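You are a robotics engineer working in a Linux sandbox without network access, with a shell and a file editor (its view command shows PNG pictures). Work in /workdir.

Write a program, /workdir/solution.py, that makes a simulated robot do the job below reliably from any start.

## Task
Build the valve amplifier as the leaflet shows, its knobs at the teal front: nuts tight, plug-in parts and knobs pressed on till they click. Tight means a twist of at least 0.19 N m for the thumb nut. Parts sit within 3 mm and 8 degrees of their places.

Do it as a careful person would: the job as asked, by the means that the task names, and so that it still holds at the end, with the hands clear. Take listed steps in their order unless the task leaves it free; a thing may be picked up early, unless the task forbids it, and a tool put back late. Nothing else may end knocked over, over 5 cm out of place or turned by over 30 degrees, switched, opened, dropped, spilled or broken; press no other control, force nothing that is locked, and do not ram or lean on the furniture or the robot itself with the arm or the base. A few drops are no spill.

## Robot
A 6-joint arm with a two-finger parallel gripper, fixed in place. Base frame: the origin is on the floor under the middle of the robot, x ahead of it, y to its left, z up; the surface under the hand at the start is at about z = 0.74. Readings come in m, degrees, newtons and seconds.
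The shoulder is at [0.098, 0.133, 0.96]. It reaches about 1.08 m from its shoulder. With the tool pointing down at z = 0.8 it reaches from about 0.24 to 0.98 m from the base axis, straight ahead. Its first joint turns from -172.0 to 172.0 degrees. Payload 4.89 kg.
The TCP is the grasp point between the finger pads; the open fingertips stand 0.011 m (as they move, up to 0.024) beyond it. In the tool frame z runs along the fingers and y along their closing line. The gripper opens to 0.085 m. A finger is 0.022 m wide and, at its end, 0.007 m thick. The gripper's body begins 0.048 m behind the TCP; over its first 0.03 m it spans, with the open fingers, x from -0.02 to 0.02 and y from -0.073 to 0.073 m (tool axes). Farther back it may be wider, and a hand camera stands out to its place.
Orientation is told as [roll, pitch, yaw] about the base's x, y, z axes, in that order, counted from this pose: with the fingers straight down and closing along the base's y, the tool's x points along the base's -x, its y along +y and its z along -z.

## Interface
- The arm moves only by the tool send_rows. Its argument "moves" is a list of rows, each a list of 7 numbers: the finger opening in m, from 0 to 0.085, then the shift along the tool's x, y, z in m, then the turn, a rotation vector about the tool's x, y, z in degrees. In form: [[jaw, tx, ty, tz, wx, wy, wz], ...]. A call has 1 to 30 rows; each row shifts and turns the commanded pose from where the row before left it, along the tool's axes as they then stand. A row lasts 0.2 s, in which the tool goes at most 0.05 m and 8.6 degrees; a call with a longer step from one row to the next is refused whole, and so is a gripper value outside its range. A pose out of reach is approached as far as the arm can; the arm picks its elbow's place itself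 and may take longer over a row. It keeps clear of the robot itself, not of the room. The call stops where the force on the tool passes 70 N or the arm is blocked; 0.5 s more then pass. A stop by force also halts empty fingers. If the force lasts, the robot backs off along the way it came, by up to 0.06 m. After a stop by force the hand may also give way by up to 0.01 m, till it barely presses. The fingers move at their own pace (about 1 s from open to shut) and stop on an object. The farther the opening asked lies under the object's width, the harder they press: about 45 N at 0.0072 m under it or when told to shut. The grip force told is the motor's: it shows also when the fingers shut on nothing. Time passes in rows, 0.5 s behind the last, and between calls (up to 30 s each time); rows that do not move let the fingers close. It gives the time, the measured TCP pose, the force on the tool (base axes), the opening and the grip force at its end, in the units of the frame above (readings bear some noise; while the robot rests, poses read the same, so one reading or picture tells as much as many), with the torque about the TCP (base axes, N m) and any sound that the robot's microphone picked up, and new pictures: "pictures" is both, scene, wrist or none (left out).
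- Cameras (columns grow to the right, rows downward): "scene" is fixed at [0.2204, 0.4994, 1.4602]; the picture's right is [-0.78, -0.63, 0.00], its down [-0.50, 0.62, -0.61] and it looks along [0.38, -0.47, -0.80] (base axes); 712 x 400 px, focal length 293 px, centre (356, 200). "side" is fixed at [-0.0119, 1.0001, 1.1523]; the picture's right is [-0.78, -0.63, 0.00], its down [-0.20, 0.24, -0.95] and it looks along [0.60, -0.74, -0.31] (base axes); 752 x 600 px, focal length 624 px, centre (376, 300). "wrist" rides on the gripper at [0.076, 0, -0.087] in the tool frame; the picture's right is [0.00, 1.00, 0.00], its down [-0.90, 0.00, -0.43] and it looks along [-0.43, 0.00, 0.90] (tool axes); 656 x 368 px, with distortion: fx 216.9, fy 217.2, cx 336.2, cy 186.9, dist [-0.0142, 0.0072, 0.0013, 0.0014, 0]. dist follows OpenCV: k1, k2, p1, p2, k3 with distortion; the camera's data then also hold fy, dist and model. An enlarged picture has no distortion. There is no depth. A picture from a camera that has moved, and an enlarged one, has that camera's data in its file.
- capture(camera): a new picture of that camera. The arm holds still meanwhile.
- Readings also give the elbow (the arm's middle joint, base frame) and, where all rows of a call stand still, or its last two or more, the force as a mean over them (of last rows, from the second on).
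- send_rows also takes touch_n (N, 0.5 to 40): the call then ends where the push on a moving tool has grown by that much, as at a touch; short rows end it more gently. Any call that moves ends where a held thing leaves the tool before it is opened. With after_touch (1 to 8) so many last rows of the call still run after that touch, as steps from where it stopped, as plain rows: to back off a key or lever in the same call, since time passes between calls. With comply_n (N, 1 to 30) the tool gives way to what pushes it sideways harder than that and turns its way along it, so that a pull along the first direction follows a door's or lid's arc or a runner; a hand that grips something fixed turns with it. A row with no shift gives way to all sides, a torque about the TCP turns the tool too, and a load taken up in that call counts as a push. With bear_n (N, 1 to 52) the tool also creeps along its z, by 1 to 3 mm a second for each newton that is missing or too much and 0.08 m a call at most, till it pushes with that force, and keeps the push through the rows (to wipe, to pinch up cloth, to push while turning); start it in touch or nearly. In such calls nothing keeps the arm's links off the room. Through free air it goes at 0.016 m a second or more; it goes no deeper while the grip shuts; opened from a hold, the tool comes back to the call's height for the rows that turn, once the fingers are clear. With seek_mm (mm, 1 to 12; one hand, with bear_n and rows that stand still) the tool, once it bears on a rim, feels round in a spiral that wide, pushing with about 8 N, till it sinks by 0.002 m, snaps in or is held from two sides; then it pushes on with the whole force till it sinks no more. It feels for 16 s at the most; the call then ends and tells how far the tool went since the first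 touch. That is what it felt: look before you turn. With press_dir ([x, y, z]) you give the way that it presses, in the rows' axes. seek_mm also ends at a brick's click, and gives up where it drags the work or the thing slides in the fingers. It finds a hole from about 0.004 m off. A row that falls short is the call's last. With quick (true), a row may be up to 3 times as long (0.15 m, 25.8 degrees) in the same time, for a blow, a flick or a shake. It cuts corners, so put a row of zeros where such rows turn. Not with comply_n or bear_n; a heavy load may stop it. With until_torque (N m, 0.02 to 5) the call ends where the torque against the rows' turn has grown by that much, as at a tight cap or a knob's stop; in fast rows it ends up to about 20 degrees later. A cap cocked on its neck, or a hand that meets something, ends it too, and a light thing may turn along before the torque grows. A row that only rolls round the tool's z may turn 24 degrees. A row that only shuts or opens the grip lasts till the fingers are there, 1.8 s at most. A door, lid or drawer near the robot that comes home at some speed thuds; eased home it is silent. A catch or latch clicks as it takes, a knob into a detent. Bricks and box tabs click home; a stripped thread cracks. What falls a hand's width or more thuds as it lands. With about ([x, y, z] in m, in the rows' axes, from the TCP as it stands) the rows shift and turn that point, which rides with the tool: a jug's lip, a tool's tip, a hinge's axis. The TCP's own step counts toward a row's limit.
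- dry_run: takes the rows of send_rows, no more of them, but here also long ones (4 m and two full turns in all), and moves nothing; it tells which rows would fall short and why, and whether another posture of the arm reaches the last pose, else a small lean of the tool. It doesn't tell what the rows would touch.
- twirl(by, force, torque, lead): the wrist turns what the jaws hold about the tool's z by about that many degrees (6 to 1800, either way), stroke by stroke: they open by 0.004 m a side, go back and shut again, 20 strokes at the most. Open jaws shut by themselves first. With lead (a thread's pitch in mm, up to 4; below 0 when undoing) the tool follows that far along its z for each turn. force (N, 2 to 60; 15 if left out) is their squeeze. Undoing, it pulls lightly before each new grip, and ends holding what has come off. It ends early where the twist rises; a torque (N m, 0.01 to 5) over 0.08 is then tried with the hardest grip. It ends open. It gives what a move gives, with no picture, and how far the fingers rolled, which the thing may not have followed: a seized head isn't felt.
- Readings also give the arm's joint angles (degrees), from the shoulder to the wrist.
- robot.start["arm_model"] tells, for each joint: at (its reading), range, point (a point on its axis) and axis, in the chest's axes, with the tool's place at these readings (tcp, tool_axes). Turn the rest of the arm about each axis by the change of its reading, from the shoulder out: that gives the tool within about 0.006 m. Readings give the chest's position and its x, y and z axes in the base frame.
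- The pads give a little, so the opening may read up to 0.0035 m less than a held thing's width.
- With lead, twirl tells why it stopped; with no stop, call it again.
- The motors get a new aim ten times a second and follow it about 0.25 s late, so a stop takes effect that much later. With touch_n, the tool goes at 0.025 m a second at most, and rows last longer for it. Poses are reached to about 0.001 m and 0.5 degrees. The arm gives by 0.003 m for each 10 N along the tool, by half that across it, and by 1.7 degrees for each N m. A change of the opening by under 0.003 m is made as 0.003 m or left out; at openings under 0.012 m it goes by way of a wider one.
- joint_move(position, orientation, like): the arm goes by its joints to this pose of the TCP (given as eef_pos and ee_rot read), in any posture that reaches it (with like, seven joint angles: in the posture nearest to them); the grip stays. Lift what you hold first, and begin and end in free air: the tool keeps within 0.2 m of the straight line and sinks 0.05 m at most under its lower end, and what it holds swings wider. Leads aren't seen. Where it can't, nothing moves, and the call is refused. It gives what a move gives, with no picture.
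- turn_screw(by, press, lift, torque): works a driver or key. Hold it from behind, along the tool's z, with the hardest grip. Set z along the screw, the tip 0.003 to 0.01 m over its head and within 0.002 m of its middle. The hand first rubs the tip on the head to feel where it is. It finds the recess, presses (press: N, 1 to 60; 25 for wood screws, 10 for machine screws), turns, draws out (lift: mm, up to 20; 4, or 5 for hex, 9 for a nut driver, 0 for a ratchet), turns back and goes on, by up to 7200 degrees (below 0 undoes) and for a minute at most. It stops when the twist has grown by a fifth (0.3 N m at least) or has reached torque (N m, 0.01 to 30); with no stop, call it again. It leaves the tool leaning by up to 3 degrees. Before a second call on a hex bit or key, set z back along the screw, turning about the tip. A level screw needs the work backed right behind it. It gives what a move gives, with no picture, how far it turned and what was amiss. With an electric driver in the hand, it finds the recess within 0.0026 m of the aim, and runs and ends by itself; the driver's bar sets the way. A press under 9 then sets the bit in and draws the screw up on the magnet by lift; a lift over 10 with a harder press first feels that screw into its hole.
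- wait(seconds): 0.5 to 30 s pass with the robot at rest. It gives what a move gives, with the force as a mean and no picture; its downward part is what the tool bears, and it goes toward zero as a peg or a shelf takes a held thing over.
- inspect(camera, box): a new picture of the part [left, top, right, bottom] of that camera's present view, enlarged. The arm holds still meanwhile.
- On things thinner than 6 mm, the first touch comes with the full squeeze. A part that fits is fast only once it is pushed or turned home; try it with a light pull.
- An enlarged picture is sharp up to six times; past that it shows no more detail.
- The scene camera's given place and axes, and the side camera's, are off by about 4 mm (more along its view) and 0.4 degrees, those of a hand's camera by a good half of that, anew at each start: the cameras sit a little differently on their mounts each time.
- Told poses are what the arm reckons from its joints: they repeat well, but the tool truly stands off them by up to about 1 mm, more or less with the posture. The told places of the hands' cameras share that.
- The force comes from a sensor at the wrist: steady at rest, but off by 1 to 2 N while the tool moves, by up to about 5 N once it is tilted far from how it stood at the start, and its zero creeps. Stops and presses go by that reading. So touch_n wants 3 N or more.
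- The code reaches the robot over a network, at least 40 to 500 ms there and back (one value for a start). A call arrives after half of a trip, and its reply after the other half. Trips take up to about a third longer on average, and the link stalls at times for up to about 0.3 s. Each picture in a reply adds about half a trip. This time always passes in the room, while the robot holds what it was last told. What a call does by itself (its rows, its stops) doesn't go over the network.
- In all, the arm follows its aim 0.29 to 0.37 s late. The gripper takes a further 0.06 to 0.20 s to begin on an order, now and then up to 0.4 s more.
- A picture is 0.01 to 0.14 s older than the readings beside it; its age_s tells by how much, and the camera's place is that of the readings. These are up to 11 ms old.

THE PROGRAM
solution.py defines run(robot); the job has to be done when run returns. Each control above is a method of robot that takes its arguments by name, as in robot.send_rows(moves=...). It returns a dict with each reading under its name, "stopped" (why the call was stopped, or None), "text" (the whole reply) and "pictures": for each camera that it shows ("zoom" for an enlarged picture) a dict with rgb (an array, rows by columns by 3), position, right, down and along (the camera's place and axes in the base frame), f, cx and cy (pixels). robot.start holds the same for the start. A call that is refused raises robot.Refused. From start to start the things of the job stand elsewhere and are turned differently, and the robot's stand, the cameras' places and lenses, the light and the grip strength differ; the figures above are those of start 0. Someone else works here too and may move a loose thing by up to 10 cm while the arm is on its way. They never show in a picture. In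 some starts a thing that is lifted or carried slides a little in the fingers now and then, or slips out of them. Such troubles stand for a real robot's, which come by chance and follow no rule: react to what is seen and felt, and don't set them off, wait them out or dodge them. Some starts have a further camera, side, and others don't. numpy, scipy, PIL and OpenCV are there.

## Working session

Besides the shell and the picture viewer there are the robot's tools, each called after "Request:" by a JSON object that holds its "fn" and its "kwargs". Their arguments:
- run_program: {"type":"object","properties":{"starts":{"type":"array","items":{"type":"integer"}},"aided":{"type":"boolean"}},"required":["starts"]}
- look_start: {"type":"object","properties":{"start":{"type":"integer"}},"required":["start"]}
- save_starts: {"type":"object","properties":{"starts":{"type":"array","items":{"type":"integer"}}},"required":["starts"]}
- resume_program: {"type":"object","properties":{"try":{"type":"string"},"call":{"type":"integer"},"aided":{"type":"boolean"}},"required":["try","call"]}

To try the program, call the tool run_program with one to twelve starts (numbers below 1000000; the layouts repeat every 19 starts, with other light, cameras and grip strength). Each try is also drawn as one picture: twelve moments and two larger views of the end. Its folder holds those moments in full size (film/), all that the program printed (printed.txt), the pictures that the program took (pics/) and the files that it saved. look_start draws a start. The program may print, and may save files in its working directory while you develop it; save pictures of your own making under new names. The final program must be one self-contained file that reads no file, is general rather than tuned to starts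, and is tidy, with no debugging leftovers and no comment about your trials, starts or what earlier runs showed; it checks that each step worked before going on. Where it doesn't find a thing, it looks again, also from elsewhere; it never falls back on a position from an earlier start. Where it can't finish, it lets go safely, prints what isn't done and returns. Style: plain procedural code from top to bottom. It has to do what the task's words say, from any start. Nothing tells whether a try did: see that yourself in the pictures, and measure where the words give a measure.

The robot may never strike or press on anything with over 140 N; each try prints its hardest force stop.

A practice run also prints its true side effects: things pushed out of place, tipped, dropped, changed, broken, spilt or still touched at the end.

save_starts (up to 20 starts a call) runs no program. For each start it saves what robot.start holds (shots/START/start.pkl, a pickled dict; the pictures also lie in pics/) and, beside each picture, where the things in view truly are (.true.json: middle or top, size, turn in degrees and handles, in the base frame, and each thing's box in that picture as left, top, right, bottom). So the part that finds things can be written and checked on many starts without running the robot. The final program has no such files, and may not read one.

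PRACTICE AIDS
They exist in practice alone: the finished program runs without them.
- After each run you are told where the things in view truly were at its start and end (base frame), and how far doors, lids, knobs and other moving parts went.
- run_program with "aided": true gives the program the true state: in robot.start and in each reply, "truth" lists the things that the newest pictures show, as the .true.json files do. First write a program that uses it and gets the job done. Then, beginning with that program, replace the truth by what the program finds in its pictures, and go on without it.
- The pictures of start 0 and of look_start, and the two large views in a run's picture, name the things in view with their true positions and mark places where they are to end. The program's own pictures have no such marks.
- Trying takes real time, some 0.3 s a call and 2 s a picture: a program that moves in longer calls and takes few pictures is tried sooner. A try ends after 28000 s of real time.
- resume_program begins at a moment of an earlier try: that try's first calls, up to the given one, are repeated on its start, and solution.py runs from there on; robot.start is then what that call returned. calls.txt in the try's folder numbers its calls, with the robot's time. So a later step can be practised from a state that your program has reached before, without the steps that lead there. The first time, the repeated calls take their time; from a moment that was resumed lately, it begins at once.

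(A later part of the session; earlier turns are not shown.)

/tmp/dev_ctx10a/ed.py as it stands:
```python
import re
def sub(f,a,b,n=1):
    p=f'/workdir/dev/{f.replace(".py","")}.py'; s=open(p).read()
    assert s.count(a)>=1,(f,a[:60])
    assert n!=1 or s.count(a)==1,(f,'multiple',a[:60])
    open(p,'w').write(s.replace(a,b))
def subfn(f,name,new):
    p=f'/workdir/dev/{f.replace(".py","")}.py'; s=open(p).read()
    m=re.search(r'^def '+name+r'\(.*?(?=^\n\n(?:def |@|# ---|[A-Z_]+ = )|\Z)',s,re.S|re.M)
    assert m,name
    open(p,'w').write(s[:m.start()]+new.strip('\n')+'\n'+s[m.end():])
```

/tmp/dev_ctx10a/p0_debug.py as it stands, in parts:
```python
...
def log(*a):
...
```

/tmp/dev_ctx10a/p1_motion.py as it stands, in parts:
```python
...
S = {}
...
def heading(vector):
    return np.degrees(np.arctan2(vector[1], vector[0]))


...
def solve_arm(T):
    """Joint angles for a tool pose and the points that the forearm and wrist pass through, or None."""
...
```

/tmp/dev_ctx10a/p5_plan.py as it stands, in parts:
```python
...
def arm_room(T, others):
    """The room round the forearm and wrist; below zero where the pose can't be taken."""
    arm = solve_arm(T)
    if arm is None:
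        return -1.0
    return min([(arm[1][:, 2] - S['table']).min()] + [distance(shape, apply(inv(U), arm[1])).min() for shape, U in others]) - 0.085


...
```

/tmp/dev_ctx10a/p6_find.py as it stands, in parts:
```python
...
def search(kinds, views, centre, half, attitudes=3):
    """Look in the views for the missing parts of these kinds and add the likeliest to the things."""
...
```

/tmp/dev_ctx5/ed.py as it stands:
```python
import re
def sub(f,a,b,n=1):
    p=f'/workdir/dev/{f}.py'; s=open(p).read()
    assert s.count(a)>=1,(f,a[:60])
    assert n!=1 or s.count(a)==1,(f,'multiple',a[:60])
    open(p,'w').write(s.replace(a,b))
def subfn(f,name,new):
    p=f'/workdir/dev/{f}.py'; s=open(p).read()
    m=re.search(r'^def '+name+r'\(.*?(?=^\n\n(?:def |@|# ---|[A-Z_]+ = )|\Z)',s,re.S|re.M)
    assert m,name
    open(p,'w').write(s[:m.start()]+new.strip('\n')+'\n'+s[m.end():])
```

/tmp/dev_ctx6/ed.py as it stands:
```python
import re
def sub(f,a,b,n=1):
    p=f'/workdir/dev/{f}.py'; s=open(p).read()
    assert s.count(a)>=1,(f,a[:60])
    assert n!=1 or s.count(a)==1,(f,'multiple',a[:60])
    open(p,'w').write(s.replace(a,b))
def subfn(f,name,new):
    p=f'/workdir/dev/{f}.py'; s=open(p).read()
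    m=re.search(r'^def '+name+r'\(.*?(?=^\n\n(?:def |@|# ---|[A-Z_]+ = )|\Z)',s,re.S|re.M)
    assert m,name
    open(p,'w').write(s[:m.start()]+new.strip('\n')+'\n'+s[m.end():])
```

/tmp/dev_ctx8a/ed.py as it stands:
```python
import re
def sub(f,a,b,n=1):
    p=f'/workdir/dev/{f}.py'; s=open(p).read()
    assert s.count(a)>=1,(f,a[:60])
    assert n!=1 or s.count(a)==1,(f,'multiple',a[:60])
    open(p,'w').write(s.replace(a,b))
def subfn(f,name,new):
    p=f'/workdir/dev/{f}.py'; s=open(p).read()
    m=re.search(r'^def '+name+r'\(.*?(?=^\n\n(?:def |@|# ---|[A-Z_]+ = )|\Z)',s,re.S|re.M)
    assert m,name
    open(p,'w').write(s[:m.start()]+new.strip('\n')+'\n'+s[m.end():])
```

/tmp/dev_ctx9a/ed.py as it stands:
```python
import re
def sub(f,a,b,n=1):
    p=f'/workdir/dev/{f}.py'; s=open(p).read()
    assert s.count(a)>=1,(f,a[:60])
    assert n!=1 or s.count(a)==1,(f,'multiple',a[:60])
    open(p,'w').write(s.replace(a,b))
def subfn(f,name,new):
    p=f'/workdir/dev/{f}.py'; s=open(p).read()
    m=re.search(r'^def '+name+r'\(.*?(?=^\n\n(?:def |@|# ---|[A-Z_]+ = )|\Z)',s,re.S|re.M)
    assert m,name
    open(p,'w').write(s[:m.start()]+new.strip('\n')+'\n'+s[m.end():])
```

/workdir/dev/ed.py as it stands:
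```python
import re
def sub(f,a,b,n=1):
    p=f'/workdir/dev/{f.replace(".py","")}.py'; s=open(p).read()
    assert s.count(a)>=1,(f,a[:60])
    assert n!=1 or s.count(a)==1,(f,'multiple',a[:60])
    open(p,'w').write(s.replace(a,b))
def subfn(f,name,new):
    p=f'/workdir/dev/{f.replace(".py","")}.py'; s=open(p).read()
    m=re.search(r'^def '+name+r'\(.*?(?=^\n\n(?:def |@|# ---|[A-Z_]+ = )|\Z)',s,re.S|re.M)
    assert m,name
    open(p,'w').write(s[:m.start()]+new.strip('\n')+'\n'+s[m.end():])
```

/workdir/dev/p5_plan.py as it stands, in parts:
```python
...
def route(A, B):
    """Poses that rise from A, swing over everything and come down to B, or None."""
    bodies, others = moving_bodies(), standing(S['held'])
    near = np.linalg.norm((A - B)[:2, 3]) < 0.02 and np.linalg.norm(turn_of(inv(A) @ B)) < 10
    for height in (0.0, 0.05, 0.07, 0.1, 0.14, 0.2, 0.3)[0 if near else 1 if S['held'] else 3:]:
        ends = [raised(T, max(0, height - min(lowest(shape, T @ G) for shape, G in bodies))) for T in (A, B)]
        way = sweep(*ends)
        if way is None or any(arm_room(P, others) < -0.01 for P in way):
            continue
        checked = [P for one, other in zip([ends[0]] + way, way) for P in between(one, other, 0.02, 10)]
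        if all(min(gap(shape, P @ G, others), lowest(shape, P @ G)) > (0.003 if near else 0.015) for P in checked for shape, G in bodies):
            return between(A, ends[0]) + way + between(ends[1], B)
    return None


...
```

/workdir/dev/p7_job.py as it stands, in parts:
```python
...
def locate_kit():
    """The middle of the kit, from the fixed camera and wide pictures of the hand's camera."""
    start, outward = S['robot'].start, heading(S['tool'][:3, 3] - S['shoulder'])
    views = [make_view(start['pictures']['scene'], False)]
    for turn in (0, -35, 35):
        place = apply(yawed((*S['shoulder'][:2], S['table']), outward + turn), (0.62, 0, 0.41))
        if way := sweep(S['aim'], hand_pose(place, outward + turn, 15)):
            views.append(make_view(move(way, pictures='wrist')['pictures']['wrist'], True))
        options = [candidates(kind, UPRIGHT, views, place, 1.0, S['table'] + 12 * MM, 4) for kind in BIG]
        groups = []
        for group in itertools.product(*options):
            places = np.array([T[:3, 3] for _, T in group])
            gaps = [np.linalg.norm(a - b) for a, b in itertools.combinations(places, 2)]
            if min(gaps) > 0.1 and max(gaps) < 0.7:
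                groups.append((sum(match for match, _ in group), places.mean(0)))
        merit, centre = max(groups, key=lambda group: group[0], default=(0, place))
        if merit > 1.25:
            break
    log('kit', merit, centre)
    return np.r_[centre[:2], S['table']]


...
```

View /workdir/runs/035_start134/film.png

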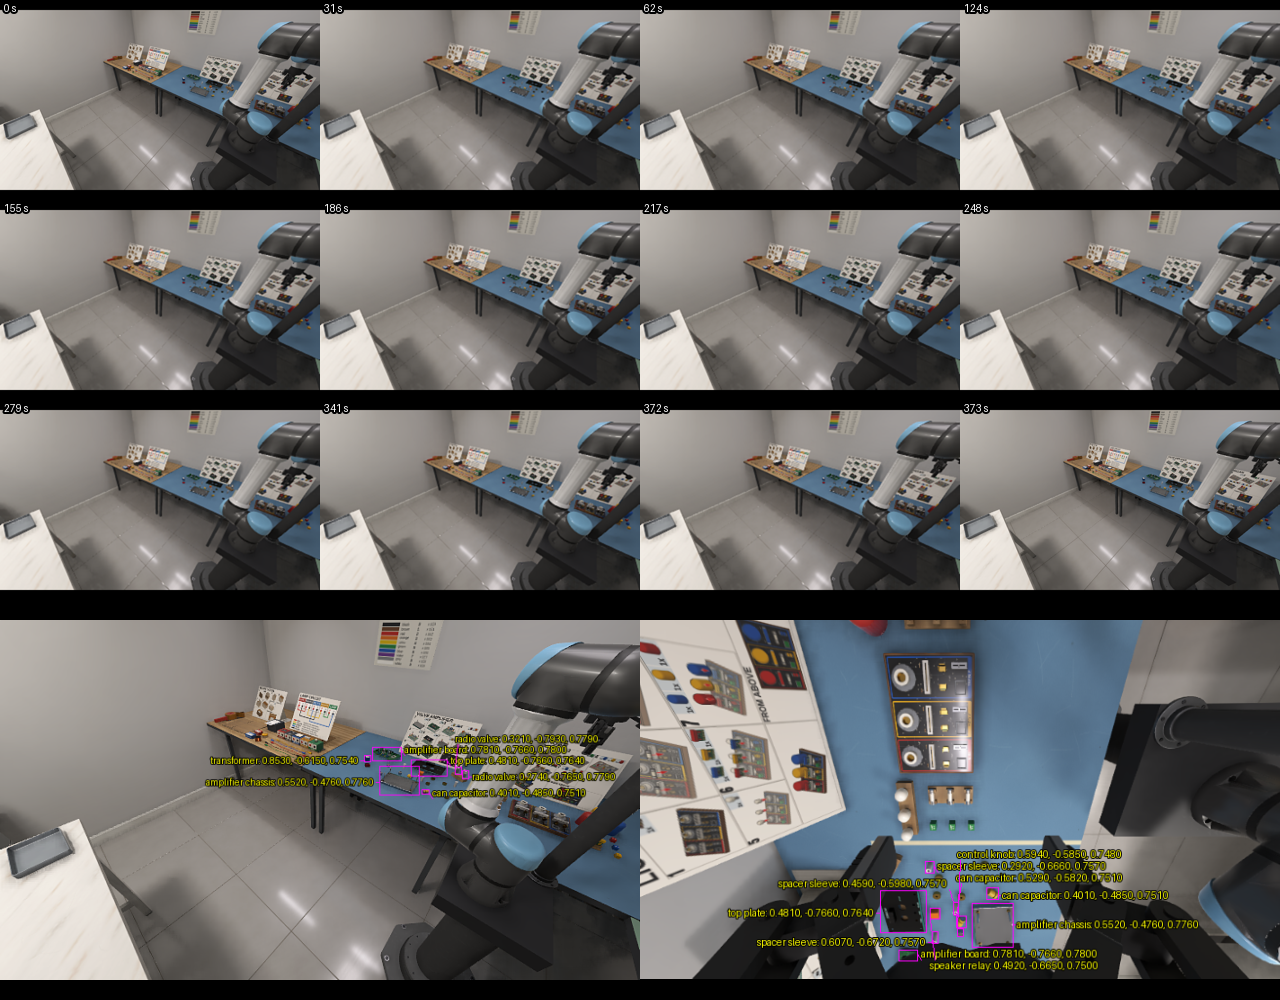

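```bash
cd /workdir; python3 - <<'E'
exec(open('/workdir/dev/ed.py').read())
sub('p7_job',"start, outward = S['robot'].start, heading(S['tool'][:3, 3] - S['shoulder'])","start, outward = S['robot'].start, np.clip(heading(S['tool'][:3, 3] - S['shoulder']), -60, 60)")
sub('p5_plan',"if way is None or any(arm_room(P, others) < -0.01 for P in way):","if way is None or any(arm_room(P, others) < -0.01 for P in itertools.dropwhile(lambda P: not solve_arm(P), way)):")
E
grep -n -A70 "INJECTED capacitor" runs/035_start149/log.txt | cut -c1-230 | head -110
```

```text
63:   321 c151 INJECTED capacitor <-49.9 33.2 77.1|0.0 0.0 111.7>
64-   321 c152    ! send_rows {'stopped': 'the held thing left the tool'}
65-   324 c153 trouble the capacitor slipped out of the fingers
66-   353 c170 spots capacitor [[0.77 [390.17 475.25 778.66]] [0.28 [728.17 617.25 754.66]] [0.28 [674.17 615.25 754.66]]]
67-   353 c170 found capacitor 0.77 <392.6 464.9 785.7|-101.4 68.8 72.0>
68-   353 c170   truth [0.63 -0.67 0.93] {'centre': [0.387, 0.478, 0.78], 'size': [0.022, 0.022, 0.029], 'yaw': -42.0, 'tilt': 108, 'foot_top_z': [0.763, 0.796]}
69-   368 c176 askew 0.68 0.68 <391.7 465.2 785.7|-100.7 69.8 71.1>
70-   368 c176 confirm capacitor 0.68 1 [-0.63 0.38 -0.12] [-0.33 0.88 -0.34]
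71-   368 c176 drag capacitor <387.0 477.7 820.1|90.0 -155.9 -0.0> <6.0 10.4 0.0|0.0 0.0 0.0>
72-   401 c179 pressing <-0.2 -0.4 2.2|0.1 -0.2 -0.1> [-0.20 -0.50 2.80]
73-   403 c180 dragged <-11.9 -0.5 3.9|0.1 -0.1 -0.1> [0.30 -0.20 -0.20]
74-   405 c181 trouble the capacitor could not be gripped where it lay
75-   434 c198 spots capacitor [[0.54 [390.17 475.25 778.66]] [0.23 [726.17 617.25 754.66]] [0.23 [724.17 517.25 760.66]]]
76-   434 c198 found capacitor 0.54 <382.2 490.7 775.9|42.3 62.0 -59.2>
77-   434 c198   truth [0.10 0.08 0.44] {'centre': [0.387, 0.478, 0.78], 'size': [0.022, 0.022, 0.029], 'yaw': -38.0, 'tilt': 108, 'foot_top_z': [0.763, 0.796]}
78-   448 c204 confirm capacitor 0.74 1 [-0.13 0.27 0.11] [-0.33 0.88 -0.33]
79-   448 c204 FORCED DRAG capacitor <-56.0 -33.1 39.9|0.0 0.0 111.7> [-0.33 0.88 -0.33]
80-   448 c204 drag capacitor <387.0 478.3 819.8|90.0 -155.9 -0.0> <12.0 20.8 0.0|0.0 0.0 0.0>
81-   472 c207 pressing <-0.6 -0.5 2.2|-0.0 -0.1 -0.3> [0.40 -0.10 2.90]
82-   473 c208 dragged <-4.5 -0.5 2.3|0.1 -0.1 -0.3> [0.30 0.00 4.00]
83-   475 c209 trouble drag
84-   504 c226 spots capacitor [[0.38 [390.17 475.25 778.66]] [0.24 [726.17 515.25 748.66]] [0.24 [728.17 617.25 754.66]]]
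85-   516 c232 askew 0.68 0.81 <653.5 707.8 751.7|-85.0 57.6 85.0>
86-   516 c232 confirm capacitor 0.81 1 [0.34 -0.84 0.66] [-0.37 0.93 0.0000]
87-   516 c232 plan capacitor False <-17.5 0.0 9.8|109.6 0.0 142.8> <567.0 409.6 751.7|46.7 80.9 -46.7>
88-   527 c234 confirm capacitor 0.79 1 [0.40 -0.67 0.0000] [-0.37 0.93 0.0000]
89-   532 c237 shut capacitor 22.00 22.00 37.90 [-0.30 -0.60 0.90]
90-   532 c238 held 0.70 [0.14 0.29 -0.0024] [-0.03 1.34 -0.03]
91-   543 c241 lower -0.12 [0.10 0.60 0.10] True
92-   560 c249 askew 0.60 0.64 <570.0 410.2 752.0|47.1 80.3 -47.5>
93-   560 c249 confirm capacitor 0.64 1 [2.49 0.30 0.41] [0.49 -0.87 0.0083]
94-   560 c249 plan capacitor False <-16.1 0.0 27.1|0.0 135.0 0.0> <270.1 621.2 740.7|0.0 0.0 40.0>
95-   571 c251 confirm capacitor 0.71 1 [0.15 -0.12 0.0000] [0.49 -0.87 0.0083]
96-   577 c254 shut capacitor 21.60 22.00 38.20 [-0.40 -1.50 1.80]
97-   577 c255 held 0.67 [0.35 -0.35 -0.95] [0.30 0.11 -0.25]
98-   588 c258 lower 0.66 [-1.10 -2.20 1.20] True
99-   603 c266 askew 0.67 0.69 <269.7 621.7 741.6|-0.1 0.1 116.6>
100-   603 c266 confirm capacitor 0.67 1 [0.07 0.65 0.0000] [0.0000 -0.0000 1.00]
101-   603 c266 plan capacitor True <0.0 0.0 36.2|23.5 -178.5 -0.0> <446.2 448.3 765.7|0.0 0.0 38.3>
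102-   610 c268 confirm capacitor 0.89 0.97 [0.55 0.18 0.0000] [-0.0000 -0.0000 1.00]
103-   616 c271 shut capacitor 21.60 22.00 37.70 [0.10 -0.70 0.60]
104-   616 c272 held 0.83 [-1.07 -0.05 0.92] [0.74 -0.84 -0.0110]
105-   620 c275 deck 0.82 <0.3 -0.3 0.0|-0.0 -0.0 0.2>
106-   622 c277 grip capacitor 0.81 0.79 [0.09 0.03 -0.09] [0.10 0.29 -0.0006]
107-   628 c279 lower 1.40 [0.70 0.00 1.00] True
108-   630 c280 press 10 {} <0.3 0.2 1.2|-0.2 -0.1 0.3> [-0.90 -1.20 9.50] False None
109-   630 c281    ! send_rows {'heard': 'snap'}
110-   632 c281 press 36 {} <1.6 0.7 -6.2|0.0 -0.4 0.3> [-3.20 -1.80 28.30] True None
111-   636 c284 DONE capacitor
112-   686 c316 assembly [1.12 0.61 0.54]
113-   686 c316 found plate 1.29 <695.3 334.4 757.3|-0.1 -0.1 -87.1>
114-   686 c316   truth [0.29 -0.57 0.77] {'centre': [0.695, 0.335, 0.764], 'size': [0.19, 0.124, 0.021], 'yaw': -87.0, 'tilt': 0, 'foot_top_z': [0.754, 0.775]}
115-   686 c316 found holder 1.12 <731.3 123.8 740.7|-0.0 0.0 85.7>
116-   686 c316 found sleeve 1.42 <514.9 370.1 740.7|0.0 0.0 -0.0>
117-   686 c316   truth [-0.07 -0.95 0.66] {'centre': [0.515, 0.371, 0.757], 'size': [0.015, 0.015, 0.034], 'yaw': -23.0, 'tilt': 0, 'foot_top_z': [0.74, 0.774]}
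118-   686 c316 found nut 1.38 <567.5 312.2 740.7|0.0 -0.0 -0.0>
119-   686 c316 found relay 1.38 <582.8 463.8 750.7|13.7 89.2 -13.7>
120-   686 c316   truth [0.20 -1.15 0.66] {'centre': [0.595, 0.461, 0.75], 'size': [0.02, 0.027, 0.026], 'yaw': 163.0, 'tilt': 90, 'foot_top_z': [0.74, 0.76]}
121-   686 c316 found sleeve 1.38 <515.9 48.4 740.7|0.0 0.0 0.0>
122-   686 c316   truth [-0.13 -0.65 0.66] {'centre': [0.516, 0.049, 0.757], 'size': [0.015, 0.015, 0.034], 'yaw': -106.0, 'tilt': 0, 'foot_top_z': [0.74, 0.774]}
123-   686 c316 found sleeve 1.36 <616.1 116.0 740.7|-0.0 0.0 0.0>
124-   686 c316   truth [0.07 -1.01 0.66] {'centre': [0.616, 0.117, 0.757], 'size': [0.015, 0.015, 0.034], 'yaw': 96.0, 'tilt': 0, 'foot_top_z': [0.74, 0.774]}
125-   686 c316 found regulator 1.36 <532.2 657.3 748.7|55.9 76.8 -55.9>
126-   686 c316   truth [-0.33 -0.46 0.66] {'centre': [0.537, 0.644, 0.748], 'size': [0.016, 0.03, 0.029], 'yaw': -72.0, 'tilt': 90, 'foot_top_z': [0.74, 0.756]}
127-   686 c316 found nut 1.35 <645.1 203.7 740.7|-0.0 0.0 -0.0>
128-   686 c316 found nut 1.34 <589.5 188.9 740.7|0.0 -0.0 0.0>
129-   686 c316 found nut 1.32 <485.8 171.8 740.7|-0.0 0.0 -0.0>
130-   686 c316 found knob 1.30 <545.3 454.9 740.7|-0.0 0.0 -0.0>
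131-   686 c316   truth [0.27 -1.10 0.91] {'centre': [0.545, 0.456, 0.748], 'size': [0.021, 0.021, 0.016], 'yaw': -97.0, 'tilt': 0, 'foot_top_z': [0.74, 0.756]}
132-   686 c316 found knob 1.30 <595.5 570.5 740.7|0.0 0.0 -0.0>
133-   686 c316   truth [-0.52 -0.48 0.91] {'centre': [0.596, 0.571, 0.748], 'size': [0.021, 0.021, 0.016], 'yaw': -95.0, 'tilt': 0, 'foot_top_z': [0.74, 0.756]}
```

```bash
cd /workdir; sed -n '134,400p' runs/035_start149/log.txt | grep -v "truth\|found \(plate\|holder\|sleeve\|nut\|relay\|regul\|knob\|valve\|transf\)" | cut -c1-200 | head -50; cat dev/p4_parts.py
```

```text
   686 c316 trouble no capacitor is to be seen
   732 c333 spots capacitor [[0.29 [728.17 617.25 754.66]] [0.27 [722.17 517.25 748.66]] [0.27 [666.17 613.25 760.66]]]
   732 c333 found capacitor 0.29 <733.2 619.0 746.1|41.2 7.7 -154.1>
   742 c339 confirm capacitor 0.25 0.00 [-1.95 -2.60 0.51] [0.48 0.17 -0.86]
   742 c339 trouble the capacitor is not where it was
   770 c356 spots capacitor [[0.29 [668.17 613.25 760.66]] [0.26 [720.17 517.25 754.66]] [0.21 [728.17 617.25 754.66]]]
   770 c356 found capacitor 0.29 <665.5 613.5 770.7|-170.7 37.4 24.9>
   784 c362 confirm capacitor 0.22 0.00 [-0.0075 -0.30 1.57] [0.23 -0.14 0.96]
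   784 c362 trouble the capacitor is not where it was
   815 c379 spots capacitor [[0.26 [722.17 517.25 748.66]] [0.21 [728.17 617.25 754.66]] [0.20 [668.17 613.25 760.66]]]
   859 c407 assembly [1.13 0.74 0.67]
   859 c407 trouble no capacitor is to be seen
   908 c424 spots capacitor [[0.27 [724.17 517.25 748.66]] [0.20 [728.17 617.25 754.66]] [0.19 [666.17 613.25 760.66]]]
   908 c424 found capacitor 0.27 <729.1 518.0 751.2|115.3 5.7 -132.5>
   922 c430 confirm capacitor 0.17 0.00 [-0.58 -2.62 0.74] [-0.99 0.0147 0.13]
   922 c430 trouble the capacitor is not where it was
   953 c447 spots capacitor [[0.20 [728.17 617.25 754.66]] [0.19 [724.17 517.25 748.66]] [0.19 [664.17 515.25 754.66]]]
   993 c463 spots capacitor [[0.21 [728.17 617.25 754.66]] [0.20 [666.17 613.25 760.66]] [0.19 [724.17 517.25 748.66]]]
   993 c463 found capacitor 0.21 <733.5 618.0 747.9|63.2 3.0 -163.2>
  1006 c469 confirm capacitor 0.30 0.00 [1.45 -0.10 -3.99] [0.67 0.08 -0.74]
  1006 c469 trouble the capacitor is not where it was
  1034 c486 spots capacitor [[0.20 [666.17 613.25 760.66]] [0.19 [664.17 515.25 754.66]] [0.19 [722.17 517.25 748.66]]]
  1070 c502 spots capacitor [[0.20 [666.17 613.25 760.66]] [0.19 [664.17 515.25 754.66]] [0.19 [722.17 517.25 748.66]]]
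  1070 c502 found capacitor 0.20 <663.5 613.6 771.0|-167.8 51.4 18.2>
  1088 c509 confirm capacitor 0.26 0.00 [0.76 -2.39 0.10] [-0.20 0.08 -0.98]
  1088 c509 trouble the capacitor is not where it was
  1118 c526 spots capacitor [[0.19 [666.17 515.25 754.66]] [0.19 [722.17 517.25 754.66]] [0.17 [204.17 493.25 808.66]]]
  1149 c542 spots capacitor [[0.19 [666.17 515.25 754.66]] [0.19 [722.17 517.25 754.66]] [0.15 [670.17 581.25 802.66]]]
  1188 c568 assembly [1.13 0.55 0.55]
  1188 c568 trouble no capacitor is to be seen
  1233 c585 spots capacitor [[0.19 [722.17 517.25 748.66]] [0.19 [664.17 515.25 754.66]] [0.16 [202.17 493.25 802.66]]]
  1268 c601 spots capacitor [[0.19 [722.17 517.25 748.66]] [0.19 [664.17 515.25 754.66]] [0.15 [728.17 617.25 754.66]]]
  1268 c601 found capacitor 0.19 <701.2 515.2 754.4|-5.2 96.2 4.7>
  1283 c607 confirm capacitor 0.22 0.00 [6.32 2.85 -0.11] [-0.99 -0.06 0.09]
  1283 c607 trouble the capacitor is not where it was
  1313 c624 spots capacitor [[0.19 [664.17 515.25 754.66]] [0.14 [728.17 617.25 754.66]] [0.13 [668.17 613.25 760.66]]]
  1353 c640 spots capacitor [[0.19 [664.17 515.25 754.66]] [0.15 [728.17 617.25 754.66]] [0.14 [668.17 613.25 760.66]]]
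  1353 c640 found capacitor 0.19 <661.8 516.7 744.3|4.9 18.7 -29.4>
  1369 c646 confirm capacitor 0.19 0.00 [-1.94 -3.00 0.17] [-0.28 0.18 -0.94]
  1369 c646 trouble the capacitor is not where it was
  1398 c663 spots capacitor [[0.17 [202.17 493.25 808.66]] [0.15 [670.17 581.25 802.66]] [0.14 [728.17 617.25 754.66]]]
  1436 c679 spots capacitor [[0.16 [674.17 589.25 790.66]] [0.15 [730.17 619.25 748.66]] [0.14 [666.17 613.25 760.66]]]
  1436 c679 found capacitor 0.16 <659.4 609.9 770.5|5.5 12.4 -47.9>
  1454 c685 confirm capacitor 0.24 0.00 [3.50 2.75 -7.73] [-0.17 0.25 -0.95]
  1454 c685 trouble the capacitor is not where it was
  1484 c702 spots capacitor [[0.16 [202.17 493.25 802.66]] [0.15 [728.17 617.25 754.66]] [0.14 [666.17 615.25 754.66]]]
  1517 c718 spots capacitor [[0.15 [728.17 617.25 754.66]] [0.14 [666.17 615.25 754.66]] [0.13 [666.17 515.25 748.66]]]
  1556 c744 assembly [1.12 0.60 0.54]
  1556 c744 trouble no capacitor is to be seen
  1574 c745 cpu 252.36


# ---------------------------------------------------------------- the kit (mm; the front is towards -y)

STUDS = [(-81, -48), (81, -48), (-81, 48), (81, 48)]
SHAFTS = [(-36, -39), (0, -39), (36, -39)]
SOCKETS = [(-25, -1), (25, -1)]
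CANS = [(-50, 33), (50, 33)]
FRAMES = {'transformer': (0, 37, 42, 30), 'relay': (-65, -9, 20, 27), 'regulator': (65, -9, 16, 30)}

SHAPE = {kind: np.array(prisms) for kind, prisms in {
    'chassis': [box(0, 0, 0, 16.2, 188.3, 122.5), box(0, -63.2, 1.5, 10.5, 190, 3.2)]
               + [rod(x, y, *size) for x, y in STUDS for size in ((16.2, 22.5, 10), (22.5, 69.7, 5.7), (71, 71, 4))],
    'board': [box(0, 0, -1.7, -0.3, 179.6, 115.6)]
             + [rod(x, y, 0, 0, 8.2) for x, y in STUDS]
             + [rod(x, y, *size) for x, y in CANS for size in ((0, 5, 27.6), (5, 5, 22.8))]
             + [box(x, y, low, 5, w + rim, d + rim) for x, y, w, d in FRAMES.values() for low, rim in ((0, 5.6), (5, 0.8))]
             + [rod(x, y, *size) for x, y in SOCKETS for size in ((0, 21, 26.8), (21, 21, 23))]
             + [box(x, y, 0, 9.5, 16, 16) for x, y in SHAFTS]
             + [rod(x, y, *size) for x, y in SHAFTS for size in ((9.5, 48.3, 6), (49.5, 49.5, 4.2))],
    'plate': [box(0, 0, -3, -0.25, 189.65, 123.8), box(0, 31.6, 0, 18, 55, 15.4), box(0, -59, 0, 0, 186, 3.2)]
             + [rod(x, y, 0, 0, size) for places, size in ((STUDS, 7.4), (SHAFTS, 9), (SOCKETS, 26)) for x, y in places],
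    'capacitor': [rod(0, 0, 0, 28.1, 21.7), rod(0, 0, 18.5, 21.5, 21.95)],
    'transformer': [box(0, 0, 0.8, 27.7, 41.1, 29.1), box(0, -0.2, 28.5, 28.5, 34, 22)],
    'regulator': [box(0, 0, 0.2, 8.9, 15.6, 29.6), box(0, 0, 9, 29, 4, 28.4)]
                 + [box(0, y, 9, 29, 15.8, 1.4) for y in np.linspace(-14.2, 14.2, 8)],
    'relay': [box(0, 0, 0.3, 25.7, 19.4, 26.6)],
    'sleeve': [rod(0, 0, 0.4, 34, 15), rod(0, 0, 34, 34, 6.8)],
    'nut': [rod(0, 0, 4.2, 13.6, 24.4), rod(0, 0, 13.6, 13.6, 6.8), rod(0, 0, 0, 0, 14)],
    'knob': [rod(0, 0, 1.2, 15.4, 21), rod(0, 0, 16.6, 16.6, 18.6), rod(0, 0, 0.3, 0.3, 8.6)],
    'valve': [rod(0, 0, 8, 53, 21.9, BULB), rod(0, 0, 17.7, 18.3, 19), rod(0, 0, 46.3, 46.9, 19), rod(0, 0, 55.5, 55.5, 15.5),
              rod(0, 0, 64, 68.2, 3.1)],
    'holder': [box(0, 0, 0.6, 21.5, 89.6, 35.6), rod(-27, 0, 21.5, 21.5, 23.3), rod(27, 0, 21.5, 21.5, 23.3)]
              + [rod(x, 0, 22, 59, 22) for x in (-27, 27)],
    'leaflet': [box(0, 153.5, -2, 0, 429, 307)],
    'hem': [box(0, 0, 0, 12, 424, 10)],
    'rest': [box(-50, 0, 0, 15, 14, 92), box(50, 0, 0, 15, 14, 92), box(0, 0, 0, 15, 90, 18)],
}.items()}
SOLID = {kind: shape[shape[:, 4] > shape[:, 3]] for kind, shape in SHAPE.items()}
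SOLID.update({kind: np.array([prism]) for kind, prism in {
    'capacitor': rod(0, 0, 0, 28.5, 22), 'transformer': box(0, 0, 0, 28, 42, 30), 'regulator': box(0, 0, 0, 29, 16, 30),
    'relay': box(0, 0, 0, 26, 20, 27), 'sleeve': rod(0, 0, 0, 34, 15), 'nut': rod(0, 0, 0, 13.6, 24.4),
    'knob': rod(0, 0, 0, 16.5, 21), 'valve': rod(0, 0, 0, 68, 22), 'holder': box(0, 0, 0, 21.5, 90, 36)}.items()})

COUNT = {'chassis': 1, 'board': 1, 'plate': 1, 'holder': 1, 'capacitor': 2, 'transformer': 1, 'regulator': 1, 'relay': 1,
         'sleeve': 4, 'nut': 4, 'knob': 3, 'valve': 2}
BIG = ('chassis', 'board', 'plate')
UPRIGHT, ON_SIDE, ON_END, UPSIDE_DOWN = (0, 0, 0), (0, 90, 0), (90, 0, 0), (180, 0, 0)
# The ways in which a part may rest, the likeliest first.
ATTITUDES = {kind: [UPRIGHT] for kind in COUNT} | {
    'capacitor': [ON_SIDE, UPRIGHT], 'transformer': [UPRIGHT, ON_SIDE], 'regulator': [ON_SIDE, UPRIGHT],
    'relay': [ON_SIDE, UPRIGHT], 'sleeve': [UPRIGHT, ON_SIDE], 'nut': [UPRIGHT, UPSIDE_DOWN, ON_SIDE],
    'knob': [UPRIGHT, UPSIDE_DOWN, ON_SIDE], 'valve': [ON_SIDE, UPRIGHT]}
BLOCKS = ('transformer', 'regulator', 'relay')
ROUND = ('capacitor', 'sleeve', 'nut', 'knob', 'valve')

# Where a part is held: x, y and height of the fingertips, and its widths along x and y there.
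GRIP = {
    'board': [(x, y, tip, 26.8, 26.8) for x, y in SOCKETS for tip in (7, 12)] + [(*SHAFTS[k], 27, 6, 6) for k in (0, 2)],
    'plate': [(0, 32, 3, 56, 16)],
    'capacitor': [(0, 0, 12, 22, 22)], 'transformer': [(0, 0, 11, 42, 30)], 'regulator': [(0, 0, 15, 16, 28.5)],
    'relay': [(0, 0, 13, 20, 27)], 'sleeve': [(0, 0, 17, 15, 15)], 'nut': [(0, 0, 3.5, 24.4, 24.4)],
    'knob': [(0, 0, 4, 21, 21)], 'valve': [(0, 0, 40, 22, 22)],
}

# The leaflet's steps: each part and its seat on the chassis.
STEPS = ([('board', 0, 0, 25)] + [('capacitor', x, y, 25) for x, y in CANS]
         + [(kind, *FRAMES[kind][:2], 25) for kind in BLOCKS]
         + [('sleeve', x, y, 25) for x, y in STUDS] + [('plate', 0, 0, 62)] + [('nut', x, y, 61) for x, y in STUDS]
         + [('valve', x, y, 25) for x, y in SOCKETS] + [('knob', x, y, 63) for x, y in SHAFTS])
CLICKING = ('capacitor', 'transformer', 'regulator', 'relay', 'valve', 'knob')
# How high above its seat a part is brought, and below what height it has surely entered.
FITS = {'board': (62, 2.5), 'capacitor': (40, 4.3), 'transformer': (40, 4), 'regulator': (40, 4), 'relay': (40, 4),
        'sleeve': (60, 3), 'plate': (30, 2.5), 'nut': (25, 11), 'valve': (52, 8), 'knob': (30, 7)}
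NUT_TORQUE = 0.26
```

```bash
cd /workdir; cat /tmp/t2.py; python3 /tmp/t2.py 149:176
```

```text
exec(open('/workdir/dev/cs.py').read())
import sys
ims=[]
for a in sys.argv[1:]:
    s,c=map(int,a.split(':'))
    f=case_file(s,c); c=load_case(f); print(f)
    th=c['thing']
    if 'T' in th:
        p=middle_of(th['kind'],th['T'])
        for v in c['views'][:3]:
            ims.append(label(crop(overlay(v,[(SHAPE[th['kind']],th['T'],(0,255,255))],gain=1.4),v,p,0.06 if th['kind'] not in BIG else .16,300),f"{s}:{v['call']}"))
        while len(ims)%3: ims.append(ims[0]*0)
sheet(ims,6)
/workdir/runs/035_start149/case_176_confirm.pkl
```

View /tmp/m.png

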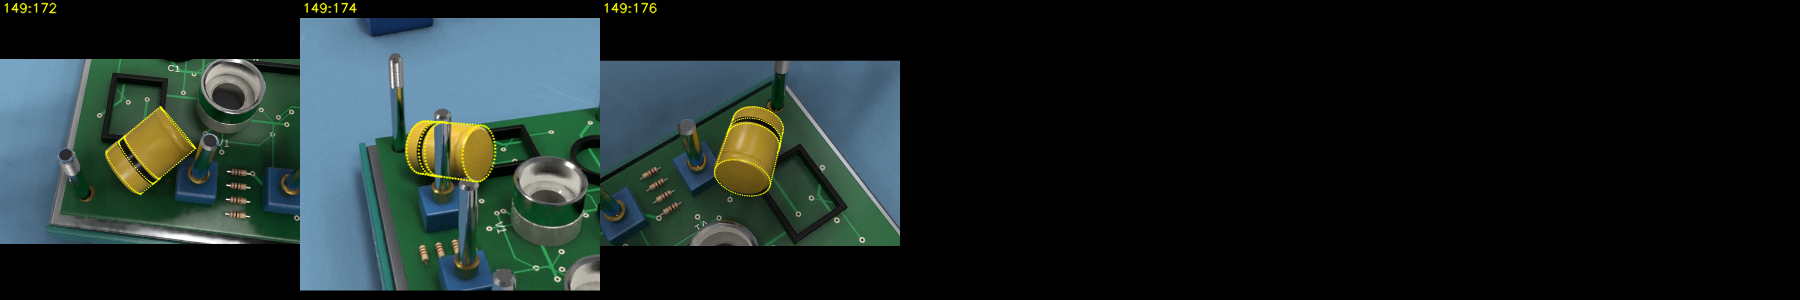

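```bash
cd /workdir; cat > /tmp/t3.py <<'E'
import glob,re
for f in sorted(glob.glob('/workdir/runs/035_*/log.txt')):
    L=open(f).read().split('\n')
    for i,l in enumerate(L):
        if re.search(r'c\d+ drag ',l):
            forced='FORCED' in L[i-1]
            print('==',f.split('/')[3],'F' if forced else 'real',l.strip()[:110])
            if forced: print('      ',L[i-1].strip()[:110])
            for m in L[i+1:i+14]:
                if re.search('pressing|dragged| !',m): print('      ',m.strip()[:100])
                if ' found ' in m: print('      ',m.strip()[:100])
                if ' confirm ' in m: print('      ',m.strip()[:100]); break
E
python3 /tmp/t3.py | cut -c1-130 | head -150
```

```text
== 035_start135 F 731 c367 drag regulator <629.8 175.7 814.0|0.0 180.0 0.0> <18.0 0.0 0.0|0.0 0.0 0.0>
       731 c367 FORCED DRAG regulator <64.4 -34.0 37.2|0.0 0.0 30.7> [-0.99 0.04 -0.12]
       756 c370 pressing <-0.1 0.8 2.5|-0.1 -0.3 -0.2> [-1.00 0.30 3.00]
       759 c371 dragged <-17.5 0.8 2.7|-0.1 -0.1 -0.2> [-3.00 1.50 4.80]
       789 c389 found regulator 0.57 <618.3 174.3 775.7|4.0 84.8 3.7>
       802 c395 confirm regulator 0.84 1 [0.41 0.58 0.83] [-1.00 0.0186 -0.09]
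== 035_start135 F 1097 c538 drag relay <383.8 253.6 791.7|90.0 155.9 0.0> <12.0 -20.8 0.0|0.0 0.0 0.0>
       1097 c538 FORCED DRAG relay <-187.6 -92.3 13.6|0.0 0.0 30.7> [0.84 -0.54 0.0099]
       1122 c541 pressing <0.0 0.5 0.9|0.0 -0.2 0.1> [0.40 -0.90 3.30]
       1124 c542 dragged <-7.9 -0.2 1.0|-0.0 0.1 0.1> [-0.80 -2.20 4.40]
       1155 c560 found relay 0.53 <373.5 259.0 755.9|-41.2 88.8 -76.4>
       1166 c566 confirm relay 0.81 1 [-1.55 -0.07 -2.61] [-0.83 0.55 -0.0096]
== 035_start135 F 1866 c917 drag nut <549.5 297.0 839.6|155.9 90.0 0.0> <-12.0 -20.8 0.0|0.0 0.0 0.0>
       1866 c917 FORCED DRAG nut <-67.7 29.8 68.3|0.0 0.0 30.4> [-0.0051 -0.0110 1.00]
       1910 c920 pressing <-0.3 -0.4 0.9|-0.0 0.1 0.2> [-2.20 -0.40 4.90]
       1913 c921 dragged <-22.9 -0.2 0.9|-0.0 0.4 0.2> [-0.50 1.80 4.70]
       1941 c939 found nut 0.68 <537.1 274.1 819.6|-120.0 111.8 22.5>
       1955 c945 confirm nut 0.70 1 [1.13 0.34 -4.81] [-0.02 -0.0140 1.00]
== 035_start135 F 2393 c1176 drag knob <592.2 346.6 780.8|90.0 -155.9 -0.0> <20.8 12.0 0.0|0.0 0.0 0.0>
       2393 c1176 FORCED DRAG knob <-55.9 94.8 8.3|0.0 0.0 30.3> [0.0000 0.0000 1.00]
       2425 c1179 pressing <0.2 -0.1 0.9|-0.1 -0.1 -0.3> [-2.60 -0.50 4.90]
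       2427 c1180 dragged <-1.7 -1.4 0.8|-0.0 -0.2 -0.3> [0.20 0.70 3.50]
       2458 c1198 found knob 0.51 <594.1 347.2 743.1|20.3 5.2 -149.9>
       2471 c1204 confirm knob 0.64 1 [0.21 0.47 -2.67] [0.0000 -0.0000 1.00]
== 035_start135 real 2532 c1236 drag knob <579.2 215.7 849.5|90.0 155.9 0.0> <12.0 -20.8 0.0|0.0 0.0 0.0>
       2564 c1239 pressing <-1.0 0.5 2.9|0.1 0.1 -0.0> [-1.00 -0.50 4.60]
       2567 c1240 dragged <-24.7 0.7 3.0|0.1 0.2 -0.0> [-1.30 0.00 4.10]
       2601 c1260 confirm knob 0.91 1 [0.60 0.55 -0.0000] [0.0000 0.0000 1.00]
== 035_start138 F 1911 c972 drag nut <536.4 221.2 778.3|0.0 180.0 0.0> <-0.0 -24.0 0.0|0.0 0.0 0.0>
       1911 c972 FORCED DRAG nut <99.1 84.6 6.9|0.0 0.0 91.8> [0.0015 0.0043 -1.00]
       1933 c975 pressing <-0.3 -0.4 1.4|0.2 0.0 0.1> [-0.70 -0.30 2.60]
       1936 c976 dragged <0.1 -23.9 3.0|0.1 -0.0 -0.0> [-0.40 0.40 -0.40]
       1967 c994 found nut 0.43 <535.2 222.0 754.0|7.2 179.4 -0.0>
       1980 c1000 confirm nut 0.71 1 [1.13 -0.54 -0.0000] [0.0071 -0.0006 -1.00]
== 035_start138 F 2621 c1318 drag knob <426.7 390.5 847.9|46.6 -173.9 -0.0> <20.8 12.0 0.0|0.0 0.0 0.0>
       2621 c1318 FORCED DRAG knob <-66.6 -30.0 72.7|0.0 0.0 92.0> [0.73 0.68 -0.03]
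       2649 c1321 pressing <-0.3 0.1 1.1|-0.1 -0.1 -0.2> [-0.80 0.60 4.20]
       2652 c1322 dragged <-24.0 0.5 1.0|-0.2 0.2 -0.2> [-2.10 0.70 3.10]
       2689 c1342 confirm knob 0.78 1 [-6.82 0.81 0.0000] [-0.0000 0.0000 1.00]
== 035_start140 F 1472 c622 drag sleeve <562.6 368.5 779.8|127.3 -127.3 -0.0> <0.0 24.0 0.0|0.0 0.0 0.0>
       1472 c622 FORCED DRAG sleeve <-92.2 140.2 7.5|0.0 -0.0 93.4> [-0.17 -0.99 0.0000]
       1499 c625 pressing <-0.3 -0.4 2.0|0.1 -0.2 0.2> [-0.20 -1.40 4.40]
       1502 c626 dragged <-10.8 -0.1 2.0|0.1 -0.4 0.2> [1.50 1.00 3.00]
       1542 c644 found sleeve 0.62 <560.4 358.4 748.2|-62.1 74.0 61.7>
       1557 c650 confirm sleeve 0.92 1 [-0.27 -0.19 -0.53] [0.98 0.20 0.0031]
== 035_start141 F 554 c287 drag regulator <452.6 505.2 783.0|155.9 -90.0 0.0> <-12.0 20.8 0.0|0.0 0.0 0.0>
       554 c287 FORCED DRAG regulator <-214.1 -105.8 8.5|-0.0 -0.0 90.1> [-0.06 1.00 -0.0116]
       579 c290 pressing <-0.5 -0.6 2.4|0.1 0.3 -0.0> [-1.20 0.30 3.30]
       582 c291 dragged <-22.7 -0.9 1.9|0.2 0.6 -0.0> [1.50 -3.20 7.40]
       617 c309 found regulator 0.63 <451.9 521.7 750.2|70.2 -67.7 72.3>
       629 c315 confirm regulator 0.72 1 [-0.92 -0.35 -0.0000] [-0.06 1.00 -0.0189]
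== 035_start141 F 886 c448 drag relay <468.0 441.1 792.4|46.6 -173.9 -0.0> <-20.8 -12.0 0.0|0.0 0.0 0.0>
       886 c448 FORCED DRAG relay <-149.8 -91.5 13.1|-0.0 -0.0 90.3> [-0.0066 -0.0164 1.00]
       910 c451 pressing <-0.4 0.2 2.1|-0.1 -0.1 -0.1> [-0.70 0.00 2.90]
       913 c452 dragged <16.0 -0.4 0.5|-0.1 -0.7 -0.1> [-0.90 0.10 0.70]
       945 c470 found relay 1.21 <467.4 441.5 741.9|0.0 -0.0 76.2>
       958 c476 confirm relay 0.72 1 [-0.16 -0.54 -0.0000] [-0.0000 -0.0000 1.00]
== 035_start141 F 1561 c803 drag nut <546.5 279.5 837.6|90.0 155.9 0.0> <12.0 -20.8 0.0|0.0 0.0 0.0>
       1561 c803 FORCED DRAG nut <11.7 -12.3 64.3|-0.0 -0.0 90.3> [-0.03 -0.02 1.00]
       1604 c806 pressing <-0.0 0.3 -1.9|0.0 0.0 0.1> [-1.10 -0.30 2.60]
       1607 c807 dragged <-23.7 0.5 -1.9|-0.1 0.1 0.2> [-0.30 1.20 4.40]
       1636 c825 found nut 0.46 <551.5 268.3 796.8|13.6 67.0 -20.2>
       1649 c831 confirm nut 0.51 1 [1.79 -0.89 -0.72] [-0.83 0.40 -0.39]
== 035_start141 real 1649 c831 drag nut <559.2 264.9 836.6|173.9 46.6 0.0> <-20.8 -12.0 0.0|0.0 0.0 0.0>
       1724 c852 found nut 0.84 <753.8 -32.3 754.1|-69.4 69.2 69.4>
       1731 c854 confirm nut 0.91 1 [1.12 0.53 0.0000] [-0.0000 0.0000 1.00]
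== 035_start143 F 1599 c794 drag sleeve <553.8 -616.9 823.5|173.9 46.6 0.0> <-12.0 20.8 0.0|0.0 0.0 0.0>
       1599 c794 FORCED DRAG sleeve <-74.0 -36.5 42.0|-0.0 0.0 -175.5> [0.0025 0.0036 1.00]
       1623 c797 pressing <-0.2 -0.2 0.8|-0.2 0.0 -0.1> [-0.40 0.00 3.20]
       1626 c798 dragged <-0.4 -24.3 2.9|-0.1 0.0 -0.1> [0.50 -1.00 -0.70]
       1654 c816 found sleeve 0.56 <562.6 -623.2 773.2|-96.1 48.8 94.1>
       1667 c822 confirm sleeve 0.85 1 [-0.68 -0.48 0.28] [-0.60 0.80 -0.0058]
== 035_start143 F 2429 c1212 drag nut <298.4 -628.9 777.9|46.6 -173.9 -0.0> <20.8 12.0 0.0|0.0 0.0 0.0>
       2429 c1212 FORCED DRAG nut <183.8 -4.7 6.6|-0.0 0.0 -175.7> [0.0011 -0.0013 1.00]
       2465 c1215 pressing <0.0 0.2 1.3|0.1 -0.1 0.3> [-0.80 -0.40 1.00]
       2468 c1216 dragged <-20.1 0.2 1.1|0.0 -0.1 0.3> [-0.60 0.40 1.30]
       2502 c1234 found nut 0.44 <298.0 -628.8 753.9|-66.2 166.8 0.3>
       2514 c1240 confirm nut 0.66 1 [-0.02 -0.12 -0.0000] [-0.0075 -0.0070 1.00]
== 035_start143 F 3275 c1632 drag knob <540.0 -621.1 843.7|90.0 155.9 0.0> <12.0 -20.8 0.0|0.0 0.0 0.0>
       3275 c1632 FORCED DRAG knob <-55.5 -30.4 70.5|-0.0 0.0 -175.5> [-0.03 -0.03 1.00]
       3314 c1635 pressing <-0.2 -0.2 1.7|0.0 0.0 -0.2> [-1.10 -0.60 2.10]
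       3317 c1636 dragged <-24.2 -0.7 2.1|0.0 0.1 -0.2> [-2.60 1.10 2.50]
       3346 c1654 found knob 0.76 <556.2 -640.6 820.5|-159.3 6.4 79.0>
       3360 c1660 confirm knob 0.79 1 [0.39 -0.14 -5.07] [-0.0078 0.0114 1.00]
== 035_start146 F 471 c210 drag transformer <786.2 -559.7 793.3|173.9 46.6 0.0> <-20.8 -12.0 0.0|0.0 0.0 0.0>
       471 c210 FORCED DRAG transformer <-354.8 -18.2 14.1|0.0 0.0 176.6> [-0.0172 -0.0043 1.00]
       489 c213 confirm transformer 0.83 1 [0.11 0.0095 0.0000] [-0.0172 -0.0042 1.00]
== 035_start146 real 847 c374 drag regulator <410.9 -570.6 829.8|173.9 -46.6 0.0> <3.0 5.2 0.0|0.0 0.0 0.0>
       885 c377 pressing <0.3 0.3 2.0|0.1 -0.1 -0.1> [-0.40 0.80 2.60]
       887 c378 dragged <-0.3 -5.0 1.2|0.0 -0.1 0.0> [-2.40 -1.00 5.60]
       962 c420 found plate 1.28 <412.6 -779.0 757.4|0.0 -0.1 -13.7>
       962 c420 found holder 1.08 <228.9 -772.7 740.5|-0.0 0.0 0.9>
       962 c420 found sleeve 1.37 <268.9 -542.6 740.5|-0.0 -0.0 0.0>
       962 c420 found relay 1.32 <501.0 -418.1 750.5|-19.6 88.4 19.6>
       962 c420 found knob 1.29 <620.8 -648.0 740.5|-0.0 0.0 0.0>
== 035_start146 real 1025 c443 drag regulator <410.9 -569.1 830.5|173.9 -46.6 0.0> <3.0 5.2 0.0|0.0 0.0 0.0>
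       1061 c446 pressing <-0.0 0.2 2.9|-0.1 0.2 0.1> [-0.60 0.90 4.70]
       1063 c447 dragged <0.2 -3.7 1.8|-0.3 0.1 0.1> [-2.70 -1.80 6.30]
       1098 c465 found regulator 0.37 <418.8 -567.1 775.3|-45.5 -22.6 158.3>
       1112 c471 confirm regulator 0.58 1 [-0.43 0.07 -0.98] [-0.20 -0.95 -0.23]
== 035_start146 F 1112 c471 drag regulator <410.4 -569.7 830.2|180.0 -0.0 0.0> <0.0 6.0 0.0|0.0 0.0 0.0>
       1112 c471 FORCED DRAG regulator <20.9 -31.0 45.6|0.0 0.0 176.6> [-0.20 -0.95 -0.23]
       1145 c474 pressing <-0.0 0.1 2.1|0.2 0.1 -0.3> [-0.80 0.00 2.80]
       1147 c475 dragged <-0.0 -5.3 2.3|0.1 0.1 -0.3> [-0.10 -2.80 5.00]
       1181 c493 found regulator 0.27 <415.9 -583.5 782.1|-71.3 -34.2 -16.3>
       1196 c499 confirm regulator 0.61 1 [-0.93 0.24 1.80] [-0.09 -0.99 -0.07]
== 035_start146 real 1196 c499 drag regulator <411.1 -569.6 828.9|180.0 -0.0 0.0> <0.0 24.0 0.0|0.0 0.0 0.0>
       1233 c502 pressing <0.5 0.2 1.2|0.1 0.0 0.2> [-0.70 0.00 2.50]
       1236 c503 dragged <-0.6 -23.4 1.1|0.1 -0.1 0.2> [-2.50 -0.10 5.60]
       1343 c557 found plate 1.27 <412.7 -778.9 756.8|0.0 -0.4 -13.8>
       1343 c557 found holder 1.16 <229.2 -772.6 740.5|-0.0 0.0 1.3>
       1343 c557 found sleeve 1.33 <201.2 -845.0 740.5|-0.0 -0.0 0.0>
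       1343 c557 found nut 1.30 <410.1 -479.6 740.5|-0.0 -0.0 0.0>
       1343 c557 found sleeve 1.26 <277.3 -837.5 740.5|-0.0 -0.0 0.0>
== 035_start146 real 1523 c631 drag regulator <411.0 -569.0 830.6|180.0 -0.0 0.0> <0.0 12.0 0.0|0.0 0.0 0.0>
       1559 c634 pressing <0.2 -0.0 2.2|0.1 -0.2 0.0> [-0.40 -0.40 3.00]
       1562 c635 dragged <-0.3 -11.5 1.9|0.0 -0.3 0.1> [-1.90 -1.50 4.90]
       1596 c653 found regulator 0.26 <436.0 -600.6 743.3|30.6 1.0 -174.4>
       1610 c659 confirm regulator 0.20 0.04 [4.03 -2.41 0.72] [0.05 -1.00 -0.0011]
== 035_start147 F 1937 c882 drag nut <583.9 -479.6 840.3|46.6 173.9 0.0> <20.8 -12.0 0.0|0.0 0.0 0.0>
       1937 c882 FORCED DRAG nut <-17.0 -6.2 68.8|0.0 -0.0 162.6> [0.03 0.0091 -1.00]
       1972 c885 pressing <-0.1 0.3 1.7|0.0 0.0 -0.2> [-0.80 -0.20 4.40]
       1975 c886 dragged <-23.8 -0.5 3.5|0.0 0.0 -0.2> [-1.30 -0.10 1.30]
       2010 c904 found nut 0.51 <598.7 -481.3 803.4|167.1 19.5 -51.9>
       2025 c910 confirm nut 0.48 1 [-0.94 2.15 -0.57] [-0.53 -0.24 -0.81]
== 035_start147 real 2025 c910 drag nut <594.1 -480.0 834.0|46.6 -173.9 -0.0> <20.8 12.0 0.0|0.0 0.0 0.0>
       2059 c913 pressing <0.8 -0.2 6.2|-0.1 0.1 0.0> [-1.70 0.30 5.60]
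       2062 c914 dragged <-24.1 0.2 8.1|-0.2 -0.0 -0.0> [-1.00 0.00 1.20]
       2116 c938 confirm nut 0.75 1 [0.60 -0.14 -6.46] [0.0000 -0.0000 1.00]
== 035_start148 F 508 c204 drag capacitor <464.5 500.3 790.0|90.0 -155.9 -0.0> <12.0 20.8 0.0|0.0 0.0 0.0>
       508 c204 FORCED DRAG capacitor <-64.3 -105.7 13.5|0.0 0.0 86.2> [-1.00 -0.0138 0.06]
       538 c207 pressing <-0.2 -0.2 4.0|-0.1 -0.2 0.1> [-1.10 -0.40 3.60]
       541 c208 dragged <-12.3 -0.1 4.1|0.0 -0.1 0.1> [-0.90 -0.70 3.30]
       579 c226 found capacitor 0.59 <451.7 503.6 754.7|0.5 92.4 -0.4>
       595 c232 confirm capacitor 0.75 1 [-0.62 0.55 -2.13] [-1.00 0.0137 -0.0027]
== 035_start148 F 1004 c408 drag regulator <568.1 390.5 818.1|90.0 155.9 0.0> <9.0 -15.6 0.0|0.0 0.0 0.0>
       1004 c408 FORCED DRAG regulator <52.2 -9.6 41.8|0.0 0.0 86.2> [0.43 0.90 -0.07]
       1046 c411 pressing <0.1 0.1 6.7|-0.0 -0.1 -0.1> [-1.00 -1.70 4.30]
       1049 c412 dragged <-11.9 0.6 6.6|-0.1 -0.1 -0.0> [-1.20 -1.60 4.70]
       1084 c430 found regulator 0.58 <585.8 382.2 780.6|-118.0 26.3 112.7>
       1100 c436 confirm regulator 0.87 1 [-0.07 -0.12 0.31] [0.40 0.92 0.0087]
== 035_start149 real 368 c176 drag capacitor <387.0 477.7 820.1|90.0 -155.9 -0.0> <6.0 10.4 0.0|0.0 0.0 0.0>
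       401 c179 pressing <-0.2 -0.4 2.2|0.1 -0.2 -0.1> [-0.20 -0.50 2.80]
       403 c180 dragged <-11.9 -0.5 3.9|0.1 -0.1 -0.1> [0.30 -0.20 -0.20]
       434 c198 found capacitor 0.54 <382.2 490.7 775.9|42.3 62.0 -59.2>
       448 c204 confirm capacitor 0.74 1 [-0.13 0.27 0.11] [-0.33 0.88 -0.33]
== 035_start149 F 448 c204 drag capacitor <387.0 478.3 819.8|90.0 -155.9 -0.0> <12.0 20.8 0.0|0.0 0.0 0.0>
       448 c204 FORCED DRAG capacitor <-56.0 -33.1 39.9|0.0 0.0 111.7> [-0.33 0.88 -0.33]
       472 c207 pressing <-0.6 -0.5 2.2|-0.0 -0.1 -0.3> [0.40 -0.10 2.90]
       473 c208 dragged <-4.5 -0.5 2.3|0.1 -0.1 -0.3> [0.30 0.00 4.00]
```

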